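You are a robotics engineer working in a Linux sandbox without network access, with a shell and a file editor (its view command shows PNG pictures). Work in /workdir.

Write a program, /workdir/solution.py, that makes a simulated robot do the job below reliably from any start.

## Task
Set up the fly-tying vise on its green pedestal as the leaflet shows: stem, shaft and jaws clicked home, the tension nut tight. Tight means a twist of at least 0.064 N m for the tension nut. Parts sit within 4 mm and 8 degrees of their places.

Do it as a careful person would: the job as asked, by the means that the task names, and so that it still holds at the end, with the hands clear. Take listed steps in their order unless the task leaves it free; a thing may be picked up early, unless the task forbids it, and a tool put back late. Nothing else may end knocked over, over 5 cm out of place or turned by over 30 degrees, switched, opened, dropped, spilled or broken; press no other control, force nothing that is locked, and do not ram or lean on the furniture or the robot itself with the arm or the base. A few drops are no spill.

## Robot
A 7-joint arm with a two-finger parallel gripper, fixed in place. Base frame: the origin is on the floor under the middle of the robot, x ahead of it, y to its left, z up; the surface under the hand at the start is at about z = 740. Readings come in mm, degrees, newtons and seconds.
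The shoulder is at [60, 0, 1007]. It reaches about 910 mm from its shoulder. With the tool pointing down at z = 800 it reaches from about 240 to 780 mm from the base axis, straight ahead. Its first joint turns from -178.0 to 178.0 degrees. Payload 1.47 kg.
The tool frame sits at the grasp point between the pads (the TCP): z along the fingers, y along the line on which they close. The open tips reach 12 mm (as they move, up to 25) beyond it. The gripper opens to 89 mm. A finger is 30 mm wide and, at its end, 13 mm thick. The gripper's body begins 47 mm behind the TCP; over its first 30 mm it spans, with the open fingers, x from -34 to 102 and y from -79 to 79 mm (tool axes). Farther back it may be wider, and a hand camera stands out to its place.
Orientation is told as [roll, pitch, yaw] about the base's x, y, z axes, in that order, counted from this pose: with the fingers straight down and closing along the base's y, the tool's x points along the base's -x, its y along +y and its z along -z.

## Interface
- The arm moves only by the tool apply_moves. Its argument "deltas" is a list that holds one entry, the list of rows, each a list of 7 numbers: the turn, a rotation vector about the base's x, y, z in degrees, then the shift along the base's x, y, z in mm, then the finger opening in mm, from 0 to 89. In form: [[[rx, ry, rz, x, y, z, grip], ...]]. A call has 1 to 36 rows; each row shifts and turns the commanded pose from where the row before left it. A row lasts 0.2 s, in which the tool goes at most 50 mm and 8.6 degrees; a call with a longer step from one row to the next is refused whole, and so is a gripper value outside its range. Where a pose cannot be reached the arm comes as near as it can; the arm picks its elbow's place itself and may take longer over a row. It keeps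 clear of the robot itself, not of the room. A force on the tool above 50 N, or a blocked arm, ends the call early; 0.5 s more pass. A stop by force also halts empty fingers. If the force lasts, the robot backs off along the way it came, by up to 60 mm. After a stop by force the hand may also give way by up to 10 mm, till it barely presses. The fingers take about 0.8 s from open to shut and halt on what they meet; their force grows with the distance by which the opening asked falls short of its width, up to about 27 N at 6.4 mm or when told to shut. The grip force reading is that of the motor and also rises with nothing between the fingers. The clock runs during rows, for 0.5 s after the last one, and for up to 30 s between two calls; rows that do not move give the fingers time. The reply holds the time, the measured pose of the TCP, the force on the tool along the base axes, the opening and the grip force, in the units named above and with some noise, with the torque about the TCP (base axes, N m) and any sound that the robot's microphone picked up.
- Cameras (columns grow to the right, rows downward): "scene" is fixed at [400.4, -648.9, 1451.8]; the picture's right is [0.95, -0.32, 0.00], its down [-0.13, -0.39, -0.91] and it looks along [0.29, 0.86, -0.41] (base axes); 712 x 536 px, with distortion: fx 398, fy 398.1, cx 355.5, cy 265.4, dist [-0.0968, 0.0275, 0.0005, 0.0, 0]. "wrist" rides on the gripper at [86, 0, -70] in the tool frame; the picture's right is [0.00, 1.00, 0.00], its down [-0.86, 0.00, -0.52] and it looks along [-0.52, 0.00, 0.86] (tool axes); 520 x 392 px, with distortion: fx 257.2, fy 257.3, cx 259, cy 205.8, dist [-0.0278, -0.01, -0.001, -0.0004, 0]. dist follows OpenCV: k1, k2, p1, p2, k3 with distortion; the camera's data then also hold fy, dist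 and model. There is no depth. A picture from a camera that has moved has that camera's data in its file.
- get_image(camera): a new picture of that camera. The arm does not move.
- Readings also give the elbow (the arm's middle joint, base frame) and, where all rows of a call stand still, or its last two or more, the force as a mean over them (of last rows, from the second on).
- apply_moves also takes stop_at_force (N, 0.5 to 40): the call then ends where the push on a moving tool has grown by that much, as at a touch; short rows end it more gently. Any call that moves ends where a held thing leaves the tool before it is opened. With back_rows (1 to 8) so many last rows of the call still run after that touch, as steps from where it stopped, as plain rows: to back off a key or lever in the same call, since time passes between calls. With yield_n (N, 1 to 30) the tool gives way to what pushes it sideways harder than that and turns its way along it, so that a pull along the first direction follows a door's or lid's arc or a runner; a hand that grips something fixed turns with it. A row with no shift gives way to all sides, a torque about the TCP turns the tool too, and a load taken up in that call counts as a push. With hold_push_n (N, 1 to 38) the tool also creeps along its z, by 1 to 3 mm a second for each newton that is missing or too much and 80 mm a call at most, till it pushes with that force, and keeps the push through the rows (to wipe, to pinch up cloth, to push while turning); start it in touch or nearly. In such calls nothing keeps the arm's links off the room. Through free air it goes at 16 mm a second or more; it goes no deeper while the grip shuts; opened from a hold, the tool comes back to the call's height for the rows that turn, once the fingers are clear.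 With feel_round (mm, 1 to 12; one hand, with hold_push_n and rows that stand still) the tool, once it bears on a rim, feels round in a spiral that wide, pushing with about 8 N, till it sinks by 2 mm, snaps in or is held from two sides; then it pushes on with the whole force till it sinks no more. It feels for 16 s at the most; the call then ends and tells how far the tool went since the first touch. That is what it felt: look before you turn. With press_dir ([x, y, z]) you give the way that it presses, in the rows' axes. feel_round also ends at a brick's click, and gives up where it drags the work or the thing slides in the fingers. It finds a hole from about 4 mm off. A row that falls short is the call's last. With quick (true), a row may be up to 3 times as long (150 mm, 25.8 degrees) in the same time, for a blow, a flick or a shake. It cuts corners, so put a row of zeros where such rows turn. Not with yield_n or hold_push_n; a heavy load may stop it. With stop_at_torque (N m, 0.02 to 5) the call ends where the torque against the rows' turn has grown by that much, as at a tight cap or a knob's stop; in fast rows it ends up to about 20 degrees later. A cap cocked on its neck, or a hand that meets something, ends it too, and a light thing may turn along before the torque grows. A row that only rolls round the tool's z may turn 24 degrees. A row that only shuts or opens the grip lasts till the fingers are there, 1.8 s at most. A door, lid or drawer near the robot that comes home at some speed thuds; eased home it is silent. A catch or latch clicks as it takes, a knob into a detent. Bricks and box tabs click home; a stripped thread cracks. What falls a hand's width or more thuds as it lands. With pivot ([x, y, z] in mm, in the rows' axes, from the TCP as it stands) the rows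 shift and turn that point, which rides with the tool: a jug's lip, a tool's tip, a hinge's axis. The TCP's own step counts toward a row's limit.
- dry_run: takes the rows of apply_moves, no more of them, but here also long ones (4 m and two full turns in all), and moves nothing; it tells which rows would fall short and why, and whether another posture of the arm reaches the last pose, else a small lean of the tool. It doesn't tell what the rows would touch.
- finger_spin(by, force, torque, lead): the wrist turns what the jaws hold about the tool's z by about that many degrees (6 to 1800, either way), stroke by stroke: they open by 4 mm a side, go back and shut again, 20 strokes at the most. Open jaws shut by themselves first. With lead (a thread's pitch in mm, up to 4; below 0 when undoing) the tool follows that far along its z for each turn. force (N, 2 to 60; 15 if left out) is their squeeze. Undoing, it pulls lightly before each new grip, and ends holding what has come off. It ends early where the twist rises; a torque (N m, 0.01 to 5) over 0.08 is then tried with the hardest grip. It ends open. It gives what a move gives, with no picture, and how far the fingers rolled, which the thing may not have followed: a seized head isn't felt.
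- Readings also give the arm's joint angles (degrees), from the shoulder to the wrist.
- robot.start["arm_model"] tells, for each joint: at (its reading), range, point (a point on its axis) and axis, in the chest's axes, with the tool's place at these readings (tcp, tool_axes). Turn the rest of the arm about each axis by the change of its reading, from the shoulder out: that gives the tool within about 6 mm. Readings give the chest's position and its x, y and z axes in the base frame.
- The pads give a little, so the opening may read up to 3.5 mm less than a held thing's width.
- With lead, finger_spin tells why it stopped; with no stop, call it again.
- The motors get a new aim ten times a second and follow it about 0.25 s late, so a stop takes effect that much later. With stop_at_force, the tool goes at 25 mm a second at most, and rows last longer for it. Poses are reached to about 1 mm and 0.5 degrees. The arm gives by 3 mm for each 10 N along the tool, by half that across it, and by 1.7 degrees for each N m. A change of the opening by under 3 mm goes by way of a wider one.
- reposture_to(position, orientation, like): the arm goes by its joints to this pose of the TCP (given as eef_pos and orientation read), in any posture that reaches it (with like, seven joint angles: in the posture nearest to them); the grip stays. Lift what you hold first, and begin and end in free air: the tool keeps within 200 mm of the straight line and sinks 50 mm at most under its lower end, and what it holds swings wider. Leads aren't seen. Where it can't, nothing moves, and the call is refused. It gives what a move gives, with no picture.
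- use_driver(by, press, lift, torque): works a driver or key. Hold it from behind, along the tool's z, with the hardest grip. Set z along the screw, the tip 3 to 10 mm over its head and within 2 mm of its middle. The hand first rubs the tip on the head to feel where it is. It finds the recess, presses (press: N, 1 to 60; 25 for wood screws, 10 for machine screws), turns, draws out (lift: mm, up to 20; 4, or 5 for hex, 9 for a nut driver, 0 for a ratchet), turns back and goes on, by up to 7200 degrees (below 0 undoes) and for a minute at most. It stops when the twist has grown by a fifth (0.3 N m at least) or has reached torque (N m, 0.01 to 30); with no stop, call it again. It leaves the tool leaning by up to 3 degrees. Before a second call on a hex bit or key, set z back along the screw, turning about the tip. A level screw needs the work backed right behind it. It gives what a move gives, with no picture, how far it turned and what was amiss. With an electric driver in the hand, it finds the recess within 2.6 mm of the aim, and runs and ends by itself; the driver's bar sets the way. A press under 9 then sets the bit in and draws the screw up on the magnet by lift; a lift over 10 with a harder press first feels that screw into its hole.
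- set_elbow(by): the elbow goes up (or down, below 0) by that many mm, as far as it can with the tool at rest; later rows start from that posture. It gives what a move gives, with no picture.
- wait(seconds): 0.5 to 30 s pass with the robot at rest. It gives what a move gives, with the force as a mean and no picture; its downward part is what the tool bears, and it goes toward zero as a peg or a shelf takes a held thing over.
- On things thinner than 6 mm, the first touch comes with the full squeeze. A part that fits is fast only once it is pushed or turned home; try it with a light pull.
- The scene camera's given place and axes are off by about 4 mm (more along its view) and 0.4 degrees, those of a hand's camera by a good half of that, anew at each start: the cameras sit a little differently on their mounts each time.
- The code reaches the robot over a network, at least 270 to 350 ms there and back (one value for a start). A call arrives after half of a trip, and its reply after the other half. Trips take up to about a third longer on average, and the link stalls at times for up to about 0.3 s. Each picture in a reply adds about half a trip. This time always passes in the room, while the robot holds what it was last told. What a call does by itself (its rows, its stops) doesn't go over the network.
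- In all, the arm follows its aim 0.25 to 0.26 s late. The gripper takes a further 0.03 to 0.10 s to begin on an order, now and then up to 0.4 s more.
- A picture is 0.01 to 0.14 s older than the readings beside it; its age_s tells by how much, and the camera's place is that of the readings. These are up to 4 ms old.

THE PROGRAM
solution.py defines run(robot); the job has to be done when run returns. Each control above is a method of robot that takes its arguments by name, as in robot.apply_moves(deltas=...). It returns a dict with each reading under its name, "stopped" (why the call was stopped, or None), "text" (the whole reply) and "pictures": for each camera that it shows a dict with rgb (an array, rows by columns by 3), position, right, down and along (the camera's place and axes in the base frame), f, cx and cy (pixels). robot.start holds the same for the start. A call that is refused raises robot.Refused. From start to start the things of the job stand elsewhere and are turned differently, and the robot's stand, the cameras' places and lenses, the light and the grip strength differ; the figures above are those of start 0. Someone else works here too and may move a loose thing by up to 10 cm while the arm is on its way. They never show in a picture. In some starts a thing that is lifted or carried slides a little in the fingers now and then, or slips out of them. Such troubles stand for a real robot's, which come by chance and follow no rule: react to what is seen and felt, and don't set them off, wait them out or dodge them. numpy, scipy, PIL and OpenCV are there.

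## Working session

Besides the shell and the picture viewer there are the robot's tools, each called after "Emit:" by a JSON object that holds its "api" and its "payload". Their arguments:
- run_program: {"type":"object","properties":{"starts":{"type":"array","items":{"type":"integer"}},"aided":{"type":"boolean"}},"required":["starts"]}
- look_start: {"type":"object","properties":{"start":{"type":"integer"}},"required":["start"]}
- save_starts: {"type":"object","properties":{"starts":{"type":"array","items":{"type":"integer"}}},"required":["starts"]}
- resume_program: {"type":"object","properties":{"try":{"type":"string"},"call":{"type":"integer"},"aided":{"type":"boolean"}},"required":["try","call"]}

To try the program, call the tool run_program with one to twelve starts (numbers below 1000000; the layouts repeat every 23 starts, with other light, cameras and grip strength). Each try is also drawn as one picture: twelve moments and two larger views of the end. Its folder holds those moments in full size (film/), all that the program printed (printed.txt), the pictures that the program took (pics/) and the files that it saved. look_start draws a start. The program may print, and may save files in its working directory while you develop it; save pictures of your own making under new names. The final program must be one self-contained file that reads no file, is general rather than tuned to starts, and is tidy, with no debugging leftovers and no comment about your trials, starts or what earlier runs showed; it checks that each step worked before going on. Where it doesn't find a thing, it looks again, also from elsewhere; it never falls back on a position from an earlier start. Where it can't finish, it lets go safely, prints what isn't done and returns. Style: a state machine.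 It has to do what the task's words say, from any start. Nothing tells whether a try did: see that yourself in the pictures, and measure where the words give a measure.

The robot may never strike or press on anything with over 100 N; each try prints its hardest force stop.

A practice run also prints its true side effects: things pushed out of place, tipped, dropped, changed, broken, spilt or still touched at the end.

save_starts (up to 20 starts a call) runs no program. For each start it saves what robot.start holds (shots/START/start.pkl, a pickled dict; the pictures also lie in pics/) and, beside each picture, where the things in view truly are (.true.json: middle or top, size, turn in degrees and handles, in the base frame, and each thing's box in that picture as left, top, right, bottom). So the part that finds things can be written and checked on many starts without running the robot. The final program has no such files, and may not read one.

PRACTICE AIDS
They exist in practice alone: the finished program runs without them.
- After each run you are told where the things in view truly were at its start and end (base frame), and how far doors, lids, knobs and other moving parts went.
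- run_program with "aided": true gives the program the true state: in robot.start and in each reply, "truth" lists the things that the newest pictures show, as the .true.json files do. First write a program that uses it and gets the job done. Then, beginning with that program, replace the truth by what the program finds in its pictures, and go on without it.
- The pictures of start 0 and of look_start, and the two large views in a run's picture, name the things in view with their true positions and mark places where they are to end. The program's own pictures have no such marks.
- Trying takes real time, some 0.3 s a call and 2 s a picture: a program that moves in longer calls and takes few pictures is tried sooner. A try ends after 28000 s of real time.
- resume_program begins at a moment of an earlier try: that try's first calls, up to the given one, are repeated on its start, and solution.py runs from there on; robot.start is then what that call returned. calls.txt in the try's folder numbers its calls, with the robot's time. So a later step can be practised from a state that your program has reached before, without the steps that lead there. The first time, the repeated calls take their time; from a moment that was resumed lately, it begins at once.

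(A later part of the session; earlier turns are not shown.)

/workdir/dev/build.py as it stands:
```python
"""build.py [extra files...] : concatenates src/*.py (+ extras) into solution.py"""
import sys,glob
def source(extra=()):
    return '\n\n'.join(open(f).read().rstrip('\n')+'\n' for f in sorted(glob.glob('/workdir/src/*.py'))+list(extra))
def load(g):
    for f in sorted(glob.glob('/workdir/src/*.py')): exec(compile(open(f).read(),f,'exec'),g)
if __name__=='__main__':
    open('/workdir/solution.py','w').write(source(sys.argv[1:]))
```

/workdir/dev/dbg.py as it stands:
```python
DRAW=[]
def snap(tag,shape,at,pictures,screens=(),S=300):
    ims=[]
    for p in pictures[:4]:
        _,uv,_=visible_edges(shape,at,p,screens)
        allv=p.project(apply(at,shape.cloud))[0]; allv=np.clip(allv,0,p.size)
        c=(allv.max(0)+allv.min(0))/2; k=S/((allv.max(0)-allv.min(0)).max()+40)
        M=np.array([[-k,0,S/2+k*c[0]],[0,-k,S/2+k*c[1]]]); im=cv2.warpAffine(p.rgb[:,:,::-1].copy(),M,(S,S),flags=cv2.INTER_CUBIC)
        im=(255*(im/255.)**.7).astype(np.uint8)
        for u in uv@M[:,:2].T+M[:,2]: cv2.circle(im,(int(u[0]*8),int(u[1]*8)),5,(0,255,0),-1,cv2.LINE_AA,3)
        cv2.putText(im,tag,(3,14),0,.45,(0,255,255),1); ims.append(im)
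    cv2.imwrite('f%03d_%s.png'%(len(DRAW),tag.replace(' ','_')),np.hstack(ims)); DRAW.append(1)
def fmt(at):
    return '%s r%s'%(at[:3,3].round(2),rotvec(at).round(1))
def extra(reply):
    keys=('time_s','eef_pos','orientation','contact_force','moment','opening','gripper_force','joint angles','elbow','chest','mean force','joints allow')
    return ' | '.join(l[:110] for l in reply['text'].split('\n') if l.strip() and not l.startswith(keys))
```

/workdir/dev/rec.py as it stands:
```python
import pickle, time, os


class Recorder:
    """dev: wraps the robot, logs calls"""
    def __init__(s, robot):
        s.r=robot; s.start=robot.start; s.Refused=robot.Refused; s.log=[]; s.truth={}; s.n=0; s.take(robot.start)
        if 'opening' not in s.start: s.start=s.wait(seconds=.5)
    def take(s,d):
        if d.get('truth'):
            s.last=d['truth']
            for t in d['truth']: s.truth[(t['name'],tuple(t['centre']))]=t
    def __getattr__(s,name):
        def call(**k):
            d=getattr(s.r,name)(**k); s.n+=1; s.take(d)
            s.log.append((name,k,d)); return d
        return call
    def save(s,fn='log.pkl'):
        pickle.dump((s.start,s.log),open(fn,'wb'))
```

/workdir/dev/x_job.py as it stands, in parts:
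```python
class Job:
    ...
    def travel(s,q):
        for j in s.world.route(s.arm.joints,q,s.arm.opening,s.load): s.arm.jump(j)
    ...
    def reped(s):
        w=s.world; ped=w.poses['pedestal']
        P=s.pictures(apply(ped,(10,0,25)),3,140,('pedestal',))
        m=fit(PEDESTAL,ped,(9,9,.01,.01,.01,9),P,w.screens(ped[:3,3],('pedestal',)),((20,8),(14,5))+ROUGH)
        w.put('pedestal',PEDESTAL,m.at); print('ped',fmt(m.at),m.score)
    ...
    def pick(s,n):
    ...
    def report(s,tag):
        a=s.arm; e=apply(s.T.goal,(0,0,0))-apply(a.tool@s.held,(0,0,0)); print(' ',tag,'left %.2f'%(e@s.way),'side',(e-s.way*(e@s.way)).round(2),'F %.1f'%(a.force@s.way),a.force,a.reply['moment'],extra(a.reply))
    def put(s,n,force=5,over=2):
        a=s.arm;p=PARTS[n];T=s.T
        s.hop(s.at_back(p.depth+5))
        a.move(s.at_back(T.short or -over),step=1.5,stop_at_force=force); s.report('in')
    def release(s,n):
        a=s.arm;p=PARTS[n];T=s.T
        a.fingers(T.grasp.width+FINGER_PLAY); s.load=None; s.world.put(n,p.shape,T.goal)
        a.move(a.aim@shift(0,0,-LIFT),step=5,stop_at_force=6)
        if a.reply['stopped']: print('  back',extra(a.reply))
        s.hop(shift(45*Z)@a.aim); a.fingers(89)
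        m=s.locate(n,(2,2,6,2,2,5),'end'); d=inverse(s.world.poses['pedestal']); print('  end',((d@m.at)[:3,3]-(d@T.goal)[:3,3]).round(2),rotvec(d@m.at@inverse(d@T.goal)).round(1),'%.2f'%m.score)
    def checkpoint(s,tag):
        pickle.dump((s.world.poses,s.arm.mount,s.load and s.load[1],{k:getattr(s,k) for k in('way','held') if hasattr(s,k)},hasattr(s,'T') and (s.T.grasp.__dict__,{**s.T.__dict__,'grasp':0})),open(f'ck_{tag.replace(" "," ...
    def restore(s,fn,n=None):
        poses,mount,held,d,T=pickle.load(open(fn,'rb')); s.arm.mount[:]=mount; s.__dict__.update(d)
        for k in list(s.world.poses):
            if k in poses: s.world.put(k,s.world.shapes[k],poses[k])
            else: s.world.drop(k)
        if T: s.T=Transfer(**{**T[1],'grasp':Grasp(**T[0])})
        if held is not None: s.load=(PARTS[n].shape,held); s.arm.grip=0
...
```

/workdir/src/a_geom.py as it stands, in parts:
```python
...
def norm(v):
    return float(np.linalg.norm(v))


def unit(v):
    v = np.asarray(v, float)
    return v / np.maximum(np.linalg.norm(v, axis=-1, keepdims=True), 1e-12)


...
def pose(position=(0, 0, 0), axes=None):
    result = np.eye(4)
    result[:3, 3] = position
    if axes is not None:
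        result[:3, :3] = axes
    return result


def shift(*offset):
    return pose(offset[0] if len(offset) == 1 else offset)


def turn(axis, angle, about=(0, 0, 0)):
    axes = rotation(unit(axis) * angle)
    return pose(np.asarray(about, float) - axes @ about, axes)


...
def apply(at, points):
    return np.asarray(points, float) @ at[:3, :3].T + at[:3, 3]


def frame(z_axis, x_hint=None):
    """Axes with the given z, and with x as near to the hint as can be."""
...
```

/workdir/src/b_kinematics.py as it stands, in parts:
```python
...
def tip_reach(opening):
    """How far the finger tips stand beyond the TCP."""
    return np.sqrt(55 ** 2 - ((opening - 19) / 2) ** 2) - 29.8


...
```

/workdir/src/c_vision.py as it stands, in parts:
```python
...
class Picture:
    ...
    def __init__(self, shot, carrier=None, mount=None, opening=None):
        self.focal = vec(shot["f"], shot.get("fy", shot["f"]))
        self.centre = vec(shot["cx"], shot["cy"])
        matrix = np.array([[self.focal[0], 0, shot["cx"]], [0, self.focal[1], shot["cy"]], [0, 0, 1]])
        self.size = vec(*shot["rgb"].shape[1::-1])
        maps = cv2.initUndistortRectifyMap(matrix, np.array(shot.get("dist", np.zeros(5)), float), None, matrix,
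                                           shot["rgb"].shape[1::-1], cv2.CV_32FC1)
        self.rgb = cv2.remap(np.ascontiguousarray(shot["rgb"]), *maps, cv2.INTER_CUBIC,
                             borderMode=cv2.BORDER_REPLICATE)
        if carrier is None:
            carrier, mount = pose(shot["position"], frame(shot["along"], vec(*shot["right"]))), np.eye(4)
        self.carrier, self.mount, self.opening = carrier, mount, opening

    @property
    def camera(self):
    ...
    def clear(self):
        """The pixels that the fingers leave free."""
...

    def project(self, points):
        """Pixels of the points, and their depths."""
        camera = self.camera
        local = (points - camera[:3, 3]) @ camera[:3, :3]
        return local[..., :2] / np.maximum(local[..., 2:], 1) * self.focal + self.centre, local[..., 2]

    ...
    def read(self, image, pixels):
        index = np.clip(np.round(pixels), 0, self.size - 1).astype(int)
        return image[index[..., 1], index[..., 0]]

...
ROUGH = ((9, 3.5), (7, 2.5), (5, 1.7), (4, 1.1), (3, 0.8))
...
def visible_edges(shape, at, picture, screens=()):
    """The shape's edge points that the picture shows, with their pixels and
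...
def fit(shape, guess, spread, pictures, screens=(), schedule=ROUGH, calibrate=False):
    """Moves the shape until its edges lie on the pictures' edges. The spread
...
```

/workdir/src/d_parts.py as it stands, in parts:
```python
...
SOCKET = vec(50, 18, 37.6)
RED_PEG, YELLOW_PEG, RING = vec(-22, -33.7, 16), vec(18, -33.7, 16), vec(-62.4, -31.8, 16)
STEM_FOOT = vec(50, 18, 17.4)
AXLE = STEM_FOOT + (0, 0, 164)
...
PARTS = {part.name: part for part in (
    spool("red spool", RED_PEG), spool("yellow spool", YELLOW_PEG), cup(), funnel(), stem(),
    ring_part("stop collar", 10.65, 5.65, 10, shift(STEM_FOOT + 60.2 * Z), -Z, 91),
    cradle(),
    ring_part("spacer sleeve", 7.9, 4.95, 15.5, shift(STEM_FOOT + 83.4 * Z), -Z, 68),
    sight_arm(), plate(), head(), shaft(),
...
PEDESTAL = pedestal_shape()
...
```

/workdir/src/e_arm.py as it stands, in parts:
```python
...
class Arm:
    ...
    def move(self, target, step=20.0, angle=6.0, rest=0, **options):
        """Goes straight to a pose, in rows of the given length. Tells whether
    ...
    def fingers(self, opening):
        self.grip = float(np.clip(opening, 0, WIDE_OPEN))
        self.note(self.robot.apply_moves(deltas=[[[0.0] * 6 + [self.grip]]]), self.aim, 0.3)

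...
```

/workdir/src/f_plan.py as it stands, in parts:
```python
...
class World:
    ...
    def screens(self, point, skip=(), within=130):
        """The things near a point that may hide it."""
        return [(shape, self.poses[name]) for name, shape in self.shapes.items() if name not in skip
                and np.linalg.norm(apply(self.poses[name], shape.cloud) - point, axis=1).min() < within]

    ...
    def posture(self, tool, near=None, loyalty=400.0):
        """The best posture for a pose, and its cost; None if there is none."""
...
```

Emit:
{"api": "resume_program", "payload": {"try": "015_start1", "call": 18, "aided": true}}

```text
start 1: the program ran to its end; ended at 365 s after 191 calls; force stops 0; side effects: none; picture: runs/017_start1/film.png
truly, at the start (base frame, mm): vise pedestal middle [545.0, 237.0, 759.0], turned -135.0 degrees; thread spool middle [175.0, 629.0, 754.0], turned -150.0 degrees; thread spool middle [109.0, 578.0, 754.0], turned -67.0 degrees; stacker cup middle [696.0, 139.0, 764.0], turned 168.0 degrees; stacker funnel middle [463.0, 118.0, 758.0], turned 6.0 degrees; stop collar middle [60.0, 395.0, 745.0], turned -35.0 degrees; bobbin cradle middle [341.0, 209.0, 784.0], turned -32.0 degrees; spacer sleeve middle [382.0, 302.0, 748.0], turned 158.0 degrees; sight plate arm middle [401.0, 468.0, 756.0], turned -174.0 degrees; sight plate middle [303.0, 535.0, 779.0], turned -46.0 degrees; vise head middle [647.0, 148.0, 769.0], turned -134.0 degrees; friction washer middle [687.0, -1.0, 750.0], turned 45.0 degrees; crank handle middle [632.0, -114.0, 752.0], turned 85.0 degrees; vise stem middle [243.0, 582.0, 824.0], turned -46.0 degrees; rotary shaft middle [740.0, 58.0, 770.0], turned -134.0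 degrees; tension nut middle [597.0, 22.0, 761.0], turned -44.0 degrees
truly, at the end (base frame, mm): vise pedestal middle [574.0, 211.0, 759.0], turned -132.0 degrees; thread spool middle [510.0, 254.0, 754.0], turned 167.0 degrees; thread spool middle [513.0, 218.0, 770.0], turned -136.0 degrees; stacker cup middle [512.0, 297.0, 756.0], turned -179.0 degrees; stacker funnel middle [524.0, 279.0, 758.0], turned 118.0 degrees; stop collar middle [60.0, 395.0, 745.0], turned -35.0 degrees; bobbin cradle middle [341.0, 209.0, 784.0], turned -32.0 degrees; spacer sleeve middle [382.0, 302.0, 748.0], turned 158.0 degrees; sight plate arm middle [401.0, 468.0, 756.0], turned -174.0 degrees; sight plate middle [303.0, 535.0, 779.0], turned -46.0 degrees; vise head middle [647.0, 147.0, 769.0], turned -134.0 degrees; friction washer middle [688.0, -2.0, 750.0], turned 45.0 degrees; crank handle middle [633.0, -115.0, 752.0], turned 85.0 degrees; vise stem middle [566.0, 188.0, 832.0], turned -88.0 degrees; rotary shaft middle [741.0, 57.0, 770.0], turned -134.0 degrees; tension nut middle [597.0, 22.0, 761.0], turned -44.0 degrees
.3] [0.04, 0.26, 0.24] 
ped [545.71 236.99 740.  ] r[  0.    0.  -88.3] 0.041904287171461184
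[545.16 237.4  740.  ] r[  0.   0. -85.]
CK turned call 43
== red spool call 39 [174.19 629.23 740.7 ] r[-0.1  0.1  0. ] 0.75
 pick True lean 0 off [-0.05  0.06 -0.16] open 20.6 w 20.6 28.1 [-0.15 -0.17 -0.33] 
 lift 20.6 [ 0.2 -0.3 -1. ] 
 hand [-0.13  0.07  1.02] [ 0.   0.1 -0. ] 0.48 115 open 20.6
CK red spool_held call 65
  in left -2.42 side [ 0.52 -0.34 -0.  ] F -0.4 [-0.1 -1.   0.4] [0.04, 0.01, 0.02] 
  end [ 0.14  0.73 -3.01] [ 0.9 -3.2 -0.2] 0.23
CK red spool call 79
== yellow spool call 71 [108.54 577.66 740.61] r[-0.1 -0.1  0. ] 0.73
 pick True lean 0 off [ 0.05 -0.23 -0.23] open 21.4 w 20.6 27.3 [-0.22 -0.15  0.06] 
 lift 21.4 [-1.  -0.5  0.2] 
 hand [-0.95  0.04  1.28] [ 0.1 -0.8  0. ] 0.58 125 open 21.4
CK yellow spool_held call 99
  in left 19.08 side [-0.54 -0.53 -0.  ] F -0.3 [-0.5  0.   0.3] [0.0, -0.02, -0.01] stopped in row 8: the force on the tool changed by as much as was asked; the commanded pose now lies on the ro
  end [-0.03  0.69  0.71] [ 0.   0.2 -0. ] 0.74
CK yellow spool call 115
== stacker cup call 110 [696.68 139.25 748.62] r[ 0.6 -0.4  0. ] 0.59
 pick True lean 1 off [ 0.66 -0.57 -0.45] open 18.6 w 18.6 28.3 [-0.15  0.1  -0.04] 
 lift 18.6 [ 0.6  0.4 -0.9] 
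 hand [ 0.09 -0.02  1.62] [-0.4 -0.9 -0. ] 0.53 97 open 18.6
CK stacker cup_held call 136
  in left -1.49 side [-0.52  0.71  0.  ] F 0.4 [-0.5 -1.  -0.4] [-0.02, 0.01, 0.04] 
  end [ 1.1  -0.34 -2.11] [-0.2  3.   0. ] 0.25
CK stacker cup call 149
== stacker funnel call 137 [463.07 117.71 740.47] r[-0.3  0.1  0. ] 0.62
 pick True lean 0 off [-0.11 -0.1   0.02] open 22.1 w 21.4 27.9 [ 0.16  0.09 -0.03] 
 lift 22.1 [-1.2 -0.2  0.2] 
 hand [-0.95  0.03  0.6 ] [-0.  -0.9 -0. ] 0.74 132 open 22.1
CK stacker funnel_held call 164
  in left 7.84 side [-0.64 -1.42 -0.  ] F -1.0 [ 0.8 -0.2  1. ] [0.0, 0.01, 0.01] stopped in row 18: the force on the tool changed by as much as was asked; the commanded pose now lies on the r
  end [1.22 0.76 2.59] [-0.1 -1.5 -0.1] 0.14
CK stacker funnel call 177
== stem call 169 [243.34 581.32 748.14] r[  0.   -0.  -45.5] 0.68
 pick True lean 0 off [0.53 0.4  0.69] open 9.3 w 9.3 28.0 [-0.31 -0.11  0.07] 
 lift 9.3 [ 0.2  0.3 -0.7] 
 hand [0.19 0.15 0.13] [-0.1 -0.3 -0. ] 0.66 243 open 9.3
CK stem_held call 196
  in left -1.57 side [-0.25 -0.   -0.  ] F -1.8 [-0.7 -1.1  1.8] [-0.02, 0.06, 0.0] 
  end [-0.36 -0.02 -1.33] [-0.   0.1 -0.1] 0.68
CK stem call 209
```

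```bash
cd /workdir; head -12 $(ls -d runs/* | tail -1)/printed.txt
```

```text
79.4 78.73919554192152 
77.9 [-2.6  7.4 -0.2] [0.25, 0.07, -0.24] 
72.4 [-3.5 11.3  2.5] [0.26, 0.1, 0.17] 
68.2 [-6.7 13.3  2.7] [-0.06, -0.06, 0.19] 
64.9 [-10.9   8.1   4.2] [0.18, 0.12, 0.2] 
7.3 [-22.5  11.7  16.3] [0.04, 0.26, 0.24] 
ped [545.71 236.99 740.  ] r[  0.    0.  -88.3] 0.041904287171461184
[545.16 237.4  740.  ] r[  0.   0. -85.]
CK turned call 43
== red spool call 39 [174.19 629.23 740.7 ] r[-0.1  0.1  0. ] 0.75
 pick True lean 0 off [-0.05  0.06 -0.16] open 20.6 w 20.6 28.1 [-0.15 -0.17 -0.33] 
 lift 20.6 [ 0.2 -0.3 -1. ] 
```

```bash
cd /workdir
cat >> dev/x_job.py <<'E'
def drag(s,handle,angle):
    a=s.arm;w=s.world; ped=w.poses['pedestal']
    if handle=='socket': c,width,z,d,cl=SOCKET*(1,1,0),21.8,19,110,Y
    else: c,width,z,d=RING*(1,1,0),25.6,17.2,146; cl=np.cross(Z,unit(c))
    pivot=apply(ped,-unit(c)*d)
    opts=[ped@pose(c+(z+tip_reach(width))*Z,frame(-Z,k*np.cross(cl,Z))) for k in(1,-1)]
    tool=min(opts,key=lambda t:w.posture(turn(Z,angle/2,pivot)@t)[1])
    s.travel(w.posture(shift(60*Z)@tool)[0]); a.fingers(width+9); a.move(tool,step=3,stop_at_force=5); a.fingers(0); print(handle,a.opening,width,extra(a.reply))
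    n=int(abs(angle)/6)+1
    for i in range(n):
        a.move(turn(Z,angle*(i+1)/n,pivot)@tool,step=4,angle=1.5); print(' ',a.opening,a.force,a.reply['moment'],extra(a.reply))
    a.fingers(width+14); a.move(shift(60*Z)@a.aim); a.fingers(89); M=turn(Z,angle,pivot); w.put('pedestal',PEDESTAL,M@ped); s.reped(); print('  wanted',fmt(M@ped))
    for n in list(PARTS)[:4]: w.put(n,PARTS[n].shape,w.poses['pedestal']@PARTS[n].goal)
Job.drag=drag
E
cat > dev/x_run.py <<'E'
BASE=158
def run(robot):
    np.set_printoptions(suppress=True,linewidth=200)
    R=Recorder(robot); J=Job(R); J.restore('/workdir/runs/015_start1/ck_stacker_funnel.pkl'); a=J.arm; w=J.world
    J.drag('socket',22); J.drag('ring',20)
    J.checkpoint('turned')
    n='stem'; J.pick(n); J.checkpoint(n+'_held'); J.put(n,5,4)
    for f in (8,12,18):
        a.move(shift(-3*Z)@a.aim,step=.5,stop_at_force=f); J.report('push%d'%f)
    a.move(shift(3*Z)@a.aim,step=.5,stop_at_force=4); J.report('pull'); a.move(shift(-4*Z)@a.aim,step=.5,stop_at_force=4); J.report('down')
    J.release(n); J.checkpoint(n)
E
python dev/build.py dev/rec.py dev/dbg.py dev/x_w1.py dev/x_job.py dev/x_run.py
```

```text
(no output)
```

Emit:
{"api": "resume_program", "payload": {"try": "015_start1", "call": 158, "aided": true}}

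```text
start 1: the program ran to its end; ended at 421 s after 76 calls; force stops 0; side effects: none; picture: runs/018_start1/film.png
truly, at the start (base frame, mm): vise pedestal middle [545.0, 237.0, 759.0], turned -135.0 degrees; thread spool middle [175.0, 629.0, 754.0], turned -150.0 degrees; thread spool middle [109.0, 578.0, 754.0], turned -67.0 degrees; stacker cup middle [696.0, 139.0, 764.0], turned 168.0 degrees; stacker funnel middle [463.0, 118.0, 758.0], turned 6.0 degrees; stop collar middle [60.0, 395.0, 745.0], turned -35.0 degrees; bobbin cradle middle [341.0, 209.0, 784.0], turned -32.0 degrees; spacer sleeve middle [382.0, 302.0, 748.0], turned 158.0 degrees; sight plate arm middle [401.0, 468.0, 756.0], turned -174.0 degrees; sight plate middle [303.0, 535.0, 779.0], turned -46.0 degrees; vise head middle [647.0, 148.0, 769.0], turned -134.0 degrees; friction washer middle [687.0, -1.0, 750.0], turned 45.0 degrees; crank handle middle [632.0, -114.0, 752.0], turned 85.0 degrees; vise stem middle [243.0, 582.0, 824.0], turned -46.0 degrees; rotary shaft middle [740.0, 58.0, 770.0], turned -134.0 degrees; tension nut middle [597.0, 22.0, 761.0], turned -44.0 degrees
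truly, at the end (base frame, mm): vise pedestal middle [538.0, 220.0, 759.0], turned -88.0 degrees; thread spool middle [504.0, 241.0, 770.0], turned -147.0 degrees; thread spool middle [505.0, 201.0, 770.0], turned -79.0 degrees; stacker cup middle [504.0, 281.0, 772.0], turned -118.0 degrees; stacker funnel middle [505.0, 281.0, 782.0], turned 67.0 degrees; stop collar middle [60.0, 395.0, 745.0], turned -35.0 degrees; bobbin cradle middle [341.0, 209.0, 784.0], turned -32.0 degrees; spacer sleeve middle [382.0, 302.0, 748.0], turned 158.0 degrees; sight plate arm middle [401.0, 468.0, 756.0], turned -174.0 degrees; sight plate middle [303.0, 535.0, 779.0], turned -46.0 degrees; vise head middle [664.0, 139.0, 769.0], turned -136.0 degrees; friction washer middle [699.0, -11.0, 750.0], turned 43.0 degrees; crank handle middle [639.0, -121.0, 752.0], turned 83.0 degrees; vise stem middle [542.0, 165.0, 832.0], turned -97.0 degrees; rotary shaft middle [754.0, 46.0, 770.0], turned -136.0 degrees; tension nut middle [609.0, 16.0, 761.0], turned -46.0 degrees
socket 21.6 21.8 
  21.6 [-8.7  2.   1.4] [0.06, -0.1, -0.38] 
  21.6 [-11.6   0.4   3.2] [0.05, 0.0, 0.1] 
  21.6 [-15.4  -1.5   5.2] [0.15, 0.1, 0.02] 
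  21.6 [-14.9  -0.3   2.6] [-0.17, 0.14, 0.03] 
ped [576.9 226.8 740. ] r[   0.     0.  -112.5] 0.5344778388408947
  wanted [585.86 227.13 740.  ] r[   0.    0. -113.]
ring 25.2 25.6 
  25.2 [ 7.8  2.  -0.4] [0.02, -0.09, 0.27] 
  25.6 [ 8.1  3.5 -0.4] [0.08, -0.29, 0.17] 
  25.6 [8.1 3.7 0.4] [0.05, -0.26, 0.22] 
  25.6 [ 8.7  5.2 -0.3] [0.13, -0.26, 0.08] 
ped [528.56 215.52 740.  ] r[  0.    0.  -96.3] 0.23448643634954233
  wanted [527.81 214.1  740.  ] r[  0.    0.  -92.5]
CK turned call 196
== stem call 48 [243.6  581.07 748.08] r[ -0.1  -0.2 -44.9] 0.72
 pick True lean 0 off [ 0.06 -1.    0.21] open 9.2 w 9.3 27.8 [-0.24 -0.01 -0.27] 
 lift 9.2 [ 0.  -0.3 -2.1] 
 hand [0.09 0.08 0.53] [-0.1 -0.5 -0.1] 0.57 240 open 9.2
CK stem_held call 216
  in left -0.53 side [-0.74 -0.87 -0.  ] F -2.7 [-1.1  0.1  2.7] [-0.01, 0.09, -0.01] 
  push8 left -0.80 side [-2.38 -1.16 -0.  ] F -7.1 [-0.5  0.   7.1] [-0.02, 0.06, -0.03] 
  push12 left -0.39 side [-4.08 -1.7  -0.  ] F -11.2 [-0.5  0.4 11.2] [-0.04, 0.06, 0.03] 
  push18 left -0.67 side [-6.76 -1.75  0.  ] F -13.4 [-0.5  0.8 13.4] [-0.12, 0.0, 0.04] 
  pull left -0.71 side [-5.47 -1.72  0.  ] F -8.9 [-0.8 -0.2  8.9] [-0.03, -0.09, 0.02] 
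  down left -1.09 side [-4.96 -1.13  0.  ] F -0.4 [ 0.2 -0.1  0.4] [-0.05, 0.07, 0.01] stopped in row 7: the force on the tool changed by as much as was asked; the commanded pose now lies on the ro
  end [-1.23  0.41 -1.35] [ 0.   0.1 -0.1] 0.72
CK stem call 234
```

```bash
cd /workdir
python - <<'E'
s=open('src/c_vision.py').read()
s=s.replace('''        self.carrier, self.mount, self.opening = carrier, mount, opening
''','''        self.carrier, self.mount, self.opening = carrier, mount, opening
        self.maps = {}
''')
s=s.replace('''    def project(self, points):''','''    def edge_map(self, slack):
        """For each pixel and each of eight directions, from 0 to 255: is there
        an edge with that normal within so many pixels?"""
        if slack not in self.maps:
            dx, dy = (cv2.Sobel(self.tones, cv2.CV_32F, k, 1 - k, scale=1 / 8) for k in (1, 0))
            xx, yy, xy = (dx * dx).sum(2), (dy * dy).sum(2), (dx * dy).sum(2)
            power, normal = np.hypot(xx - yy, 2 * xy), np.arctan2(2 * xy, xx - yy)
            strength = 255 * power / (power + 50 + 0.5 * cv2.dilate(power, np.ones((3, 3)))) * 1.5
            disc = cv2.getStructuringElement(cv2.MORPH_ELLIPSE, (2 * slack + 1, 2 * slack + 1))
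            layers = [strength * np.maximum(np.cos(normal - k * np.pi / 4), 0) ** 2 for k in range(8)]
            layers = [cv2.GaussianBlur(cv2.dilate(layer, disc), (0, 0), 0.3 + slack / 3) for layer in layers]
            self.maps[slack] = np.dstack(layers).astype(np.uint8)
        return self.maps[slack]

    def project(self, points):''')
s+='''

def sweep(shape, at, offsets, pictures, step, screens=(), most=70):
    """How well the shape's edges agree with the pictures when it is shifted by
    each of the offsets, which lie a step apart."""
    total, count = np.zeros(len(offsets)), np.full(len(offsets), 0.4)
    for picture in pictures:
        points, _, normals = visible_edges(shape, at, picture, screens)
        if len(points) < 8:
            continue
        keep = np.linspace(0, len(points) - 1, min(most, len(points))).astype(int)
        points, normals = points[keep], normals[keep]
        direction = np.round(np.arctan2(normals[:, 1], normals[:, 0]) / np.pi * 8).astype(int) % 8
        slack = int(np.clip(round(0.5 * step * picture.focal[0] / norm(points.mean(0) - picture.eye)), 1, 4))
        pixels = np.clip(picture.project(offsets[:, None] + points)[0] + 0.5, 0, picture.size - 1).astype(int)
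        seen = picture.clear[pixels[..., 1], pixels[..., 0]]
        total += (picture.edge_map(slack)[pixels[..., 1], pixels[..., 0], direction] * seen).mean(1) / 255
        count += seen.mean(1)
    return total / count


def grid(reach, step):
    line = np.arange(-int(reach / step), int(reach / step) + 1) * float(step)
    return np.stack(np.meshgrid(line, line, [0]), -1).reshape(-1, 3)


def search(shape, guess, reach, turns, pictures, screens=(), step=2.0):
    """The best level shift within reach, with the best of the turns."""
    offsets, best = grid(reach, step), (-1, guess)
    for angle in turns:
        at = turn(Z, angle, guess[:3, 3]) @ guess
        scores = sweep(shape, at, offsets, pictures, step, screens)
        if scores.max() > best[0]:
            best = scores.max(), shift(offsets[scores.argmax()]) @ at
    return best[1]
'''
open('src/c_vision.py','w').write(s)
s=open('dev/x_job.py').read()
s=s.replace("m=fit(PEDESTAL,ped,(9,9,.01,.01,.01,9),P,w.screens(ped[:3,3],('pedestal',)),((20,8),(14,5))+ROUGH)","""sc=w.screens(ped[:3,3],('pedestal',)); ped=search(PEDESTAL,ped,30,range(-12,13,2),P)
        m=fit(PEDESTAL,ped,(3,3,.01,.01,.01,3),P,sc); snap('ped',PEDESTAL,m.at,P,sc); assert m.score>.45,m.score""")
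s=s.replace("w.put('pedestal',PEDESTAL,M@ped); s.reped()","w.put('pedestal',PEDESTAL,M@ped); [w.put(n,PARTS[n].shape,M@ped@PARTS[n].goal) for n in list(PARTS)[:4]]; s.reped()")
open('dev/x_job.py','w').write(s)
s=open('dev/rec.py').read()
s=s.replace("            s.log.append((name,k,d)); return d","""            if name!='get_image' and name!='dry_run':
                a={x:y for x,y in k.items() if x!='deltas'}
                if 'deltas' in k: a['sum']=np.array(k['deltas'][0])[:,:6].sum(0).round(1).tolist(); a['n']=len(k['deltas'][0]); a['grip']=k['deltas'][0][-1][6]
                if name=='reposture_to': a={'p':np.round(a['position'],1).tolist()}
                with open('log.txt','a') as f: print(s.n+BASE,name[:5],a,'t',d['time_s'],d['eef_pos'],d['orientation'],'F',d['contact_force'],d['moment'],'op',d['opening'],extra(d),file=f)
            return d""")
open('dev/rec.py','w').write(s)
E
sed -i "s/J.drag('socket',22); J.drag('ring',20)/J.drag('ring',14); J.drag('socket',16)/" dev/x_run.py
python dev/build.py dev/rec.py dev/dbg.py dev/x_w1.py dev/x_job.py dev/x_run.py
```

```text
(no output)
```

Emit:
{"api": "resume_program", "payload": {"try": "015_start1", "call": 158, "aided": true}}

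```text
start 1: the program ran to its end; ended at 421 s after 74 calls; force stops 0; side effects: none; picture: runs/019_start1/film.png
truly, at the start (base frame, mm): vise pedestal middle [545.0, 237.0, 759.0], turned -135.0 degrees; thread spool middle [175.0, 629.0, 754.0], turned -150.0 degrees; thread spool middle [109.0, 578.0, 754.0], turned -67.0 degrees; stacker cup middle [696.0, 139.0, 764.0], turned 168.0 degrees; stacker funnel middle [463.0, 118.0, 758.0], turned 6.0 degrees; stop collar middle [60.0, 395.0, 745.0], turned -35.0 degrees; bobbin cradle middle [341.0, 209.0, 784.0], turned -32.0 degrees; spacer sleeve middle [382.0, 302.0, 748.0], turned 158.0 degrees; sight plate arm middle [401.0, 468.0, 756.0], turned -174.0 degrees; sight plate middle [303.0, 535.0, 779.0], turned -46.0 degrees; vise head middle [647.0, 148.0, 769.0], turned -134.0 degrees; friction washer middle [687.0, -1.0, 750.0], turned 45.0 degrees; crank handle middle [632.0, -114.0, 752.0], turned 85.0 degrees; vise stem middle [243.0, 582.0, 824.0], turned -46.0 degrees; rotary shaft middle [740.0, 58.0, 770.0], turned -134.0 degrees; tension nut middle [597.0, 22.0, 761.0], turned -44.0 degrees
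truly, at the end (base frame, mm): vise pedestal middle [544.0, 240.0, 759.0], turned -102.0 degrees; thread spool middle [515.0, 268.0, 770.0], turned -162.0 degrees; thread spool middle [507.0, 230.0, 770.0], turned -93.0 degrees; stacker cup middle [526.0, 308.0, 772.0], turned -132.0 degrees; stacker funnel middle [526.0, 308.0, 782.0], turned 52.0 degrees; stop collar middle [60.0, 395.0, 745.0], turned -35.0 degrees; bobbin cradle middle [341.0, 209.0, 784.0], turned -32.0 degrees; spacer sleeve middle [382.0, 302.0, 748.0], turned 158.0 degrees; sight plate arm middle [401.0, 468.0, 756.0], turned -174.0 degrees; sight plate middle [303.0, 535.0, 779.0], turned -46.0 degrees; vise head middle [647.0, 148.0, 769.0], turned -134.0 degrees; friction washer middle [687.0, -1.0, 750.0], turned 45.0 degrees; crank handle middle [632.0, -114.0, 752.0], turned 85.0 degrees; vise stem middle [551.0, 187.0, 832.0], turned -101.0 degrees; rotary shaft middle [740.0, 58.0, 770.0], turned -134.0 degrees; tension nut middle [597.0, 22.0, 761.0], turned -44.0 degrees
ring 25.2 25.6 
  25.2 [ 9.1 -1.4 -0.4] [-0.05, -0.08, 0.2] 
  25.6 [ 9.8 -2.5  0.3] [-0.04, -0.05, 0.22] 
  25.6 [ 9.  -0.5 -0.2] [-0.01, -0.21, -0.05] 
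ped [519.77 243.89 740.  ] r[   0.     0.  -118.6] 0.6406803457855393
  wanted [510.22 244.16 740.  ] r[   0.    0. -121.]
socket 22.0 21.8 
  22.0 [-11.2  -1.3   4.1] [-0.2, 0.15, -0.18] 
  22.0 [-12.9  -2.5   5. ] [0.0, 0.02, 0.1] 
  22.0 [-11.3  -3.5   3.6] [-0.18, 0.26, 0.16] 
ped [543.84 240.23 740.  ] r[   0.     0.  -102.1] 0.6569970466179038
  wanted [550.38 243.48 740.  ] r[   0.     0.  -102.6]
CK turned call 196
== stem call 46 [242.67 581.63 747.76] r[ -0.    0.  -46.6] 0.69
 pick True lean 0 off [ 0.33 -0.08 -0.27] open 9.4 w 9.3 27.4 [0.08 0.27 0.05] 
 lift 9.4 [ 0.1 -0.3 -1.2] 
 hand [-0.28 -0.11  0.13] [ 0.1 -0.6 -0.1] 0.70 244 open 9.4
CK stem_held call 213
  in left -0.61 side [-0.23 -0.63 -0.  ] F -2.7 [-0.5  0.2  2.7] [-0.02, 0.09, 0.0] 
  push8 left -1.48 side [-0.11 -0.71 -0.  ] F -7.1 [-3.  -1.7  7.1] [-0.04, 0.09, -0.03] heard: snap
  push12 left -1.38 side [-0.62 -0.91 -0.  ] F -12.2 [-5.9 -1.1 12.2] [-0.05, 0.18, -0.03] 
  push18 left -1.31 side [-1.13 -1.12 -0.  ] F -16.1 [-6.7 -2.9 16.1] [-0.05, 0.2, 0.01] 
  pull left -1.31 side [-1.13 -1.12 -0.  ] F -12.8 [-5.5 -2.5 12.8] [-0.07, 0.12, -0.02] 
  down left -2.75 side [-1.26 -1.07 -0.  ] F -15.4 [-6.9 -2.7 15.4] [-0.03, 0.2, -0.01] 
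  end [ 0.52  0.15 -1.64] [ 0.1 -0.   1.8] 0.71
CK stem call 232
```

```bash
cd /workdir
sed -i 's/STEM_FOOT = vec(50, 18, 17.4)/STEM_FOOT = vec(50, 18, 16)/' src/d_parts.py
cat > dev/x_run.py <<'E'
BASE=232
def run(robot):
    np.set_printoptions(suppress=True,linewidth=200)
    R=Recorder(robot); J=Job(R); J.restore('/workdir/runs/019_start1/ck_stem.pkl'); a=J.arm; w=J.world
    for n in list(PARTS)[5:11]:
        J.pick(n); J.checkpoint(n+'_held'); J.put(n,4,2); J.release(n); J.checkpoint(n)
E
python dev/build.py dev/rec.py dev/dbg.py dev/x_w1.py dev/x_job.py dev/x_run.py
```

```text
(no output)
```

Emit:
{"api": "resume_program", "payload": {"try": "019_start1", "call": 232, "aided": true}}

```text
start 1: the program crashed; ended at 467 s after 24 calls; force stops 0; side effects: none; picture: runs/020_start1/film.png
truly, at the start (base frame, mm): vise pedestal middle [545.0, 237.0, 759.0], turned -135.0 degrees; thread spool middle [175.0, 629.0, 754.0], turned -150.0 degrees; thread spool middle [109.0, 578.0, 754.0], turned -67.0 degrees; stacker cup middle [696.0, 139.0, 764.0], turned 168.0 degrees; stacker funnel middle [463.0, 118.0, 758.0], turned 6.0 degrees; stop collar middle [60.0, 395.0, 745.0], turned -35.0 degrees; bobbin cradle middle [341.0, 209.0, 784.0], turned -32.0 degrees; spacer sleeve middle [382.0, 302.0, 748.0], turned 158.0 degrees; sight plate arm middle [401.0, 468.0, 756.0], turned -174.0 degrees; sight plate middle [303.0, 535.0, 779.0], turned -46.0 degrees; vise head middle [647.0, 148.0, 769.0], turned -134.0 degrees; friction washer middle [687.0, -1.0, 750.0], turned 45.0 degrees; crank handle middle [632.0, -114.0, 752.0], turned 85.0 degrees; vise stem middle [243.0, 582.0, 824.0], turned -46.0 degrees; rotary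 shaft middle [740.0, 58.0, 770.0], turned -134.0 degrees; tension nut middle [597.0, 22.0, 761.0], turned -44.0 degrees
truly, at the end (base frame, mm): vise pedestal middle [543.0, 240.0, 759.0], turned -102.0 degrees; thread spool middle [515.0, 268.0, 770.0], turned -161.0 degrees; thread spool middle [507.0, 230.0, 770.0], turned -93.0 degrees; stacker cup middle [525.0, 308.0, 772.0], turned -131.0 degrees; stacker funnel middle [526.0, 308.0, 782.0], turned 52.0 degrees; stop collar middle [550.0, 187.0, 821.0], turned -98.0 degrees; bobbin cradle middle [341.0, 209.0, 784.0], turned -32.0 degrees; spacer sleeve middle [382.0, 302.0, 748.0], turned 158.0 degrees; sight plate arm middle [401.0, 468.0, 756.0], turned -174.0 degrees; sight plate middle [303.0, 535.0, 779.0], turned -46.0 degrees; vise head middle [647.0, 148.0, 769.0], turned -134.0 degrees; friction washer middle [687.0, -1.0, 750.0], turned 45.0 degrees; crank handle middle [632.0, -114.0, 752.0], turned 85.0 degrees; vise stem middle [550.0, 187.0, 832.0], turned -101.0 degrees; rotary shaft middle [740.0, 58.0, 770.0], turned -134.0 degrees; tension nut middle [597.0, 22.0, 761.0], turned -44.0 degrees
== stop collar call 11 [ 60.4  395.14 740.48] r[ 0.4  0.2 -0. ] 0.74
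 pick True lean 0 off [-0.33 -0.37 -0.26] open 20.4 w 21.3 27.8 [-0.11  0.23  0.44] 
 lift 20.4 [0.5 0.2 0. ] 
 hand [-0.28 -0.02  1.29] [-0.1  0.5  0. ] 0.69 82 open 20.4
CK stop collar_held call 250
  in left 27.78 side [ 0.41 -0.09 -0.  ] F 0.3 [-0.2  0.3 -0.3] [-0.01, 0.01, -0.03] 
Traceback (most recent call last):
  File "solution.py", line 1216, in run
    J.pick(n); J.checkpoint(n+'_held'); J.put(n,4,2); J.release(n); J.checkpoint(n)
                                                      ~~~~~~~~~^^^
  File "solution.py", line 1184, in release
    m=s.locate(n,(2,2,6,2,2,5),'end'); d=inverse(s.world.poses['pedestal']); print('  end',((d@m.at)[:3,3]-(d@T.goal)[:3,3]).round(2),rotvec(d@m.at@inverse(d@T.goal)).round(1),'%.2f'%m.score)
  File "solution.py", line 1154, in locate
    m=fit(p.shape,w.poses[n],spread,P,sc); snap(tag+' '+n,p.shape,m.at,P,sc)
                                           ~~~~^^^^^^^^^^^^^^^^^^^^^^^^^^^^^
  File "solution.py", line 1105, in snap
    cv2.imwrite('f%03d_%s.png'%(len(DRAW),tag.replace(' ','_')),np.hstack(ims)); DRAW.append(1)
                                                                ~~~~~~~~~^^^^^
ValueError: need at least one array to concatenate
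```

```bash
cd /workdir; d=$(ls -d runs/* | tail -1); head -12 $d/printed.txt; cat > dev/sheet.py <<'E'
import sys,glob,cv2,numpy as np
d=sys.argv[1]; fs=sorted(f for pat in sys.argv[2:] for f in glob.glob(f'{d}/f*{pat}*.png'))
T=[]
for f in fs:
    im=cv2.imread(f); S=im.shape[0]; T+=[im[:,i:i+S] for i in range(0,im.shape[1],S)]
n=5 if len(T)<=20 else 6
while len(T)%n: T.append(0*T[0])
im=np.vstack([np.hstack(T[i:i+n]) for i in range(0,len(T),n)])
if im.shape[1]>1560: im=cv2.resize(im,None,fx=1560/im.shape[1],fy=1560/im.shape[1],interpolation=cv2.INTER_AREA)
cv2.imwrite('/workdir/dev/v.png',im)
E
python dev/sheet.py $d hand end
```

```text
== stop collar call 11 [ 60.4  395.14 740.48] r[ 0.4  0.2 -0. ] 0.74
 pick True lean 0 off [-0.33 -0.37 -0.26] open 20.4 w 21.3 27.8 [-0.11  0.23  0.44] 
 lift 20.4 [0.5 0.2 0. ] 
 hand [-0.28 -0.02  1.29] [-0.1  0.5  0. ] 0.69 82 open 20.4
CK stop collar_held call 250
  in left 27.78 side [ 0.41 -0.09 -0.  ] F 0.3 [-0.2  0.3 -0.3] [-0.01, 0.01, -0.03] 
Traceback (most recent call last):
  File "solution.py", line 1216, in run
```

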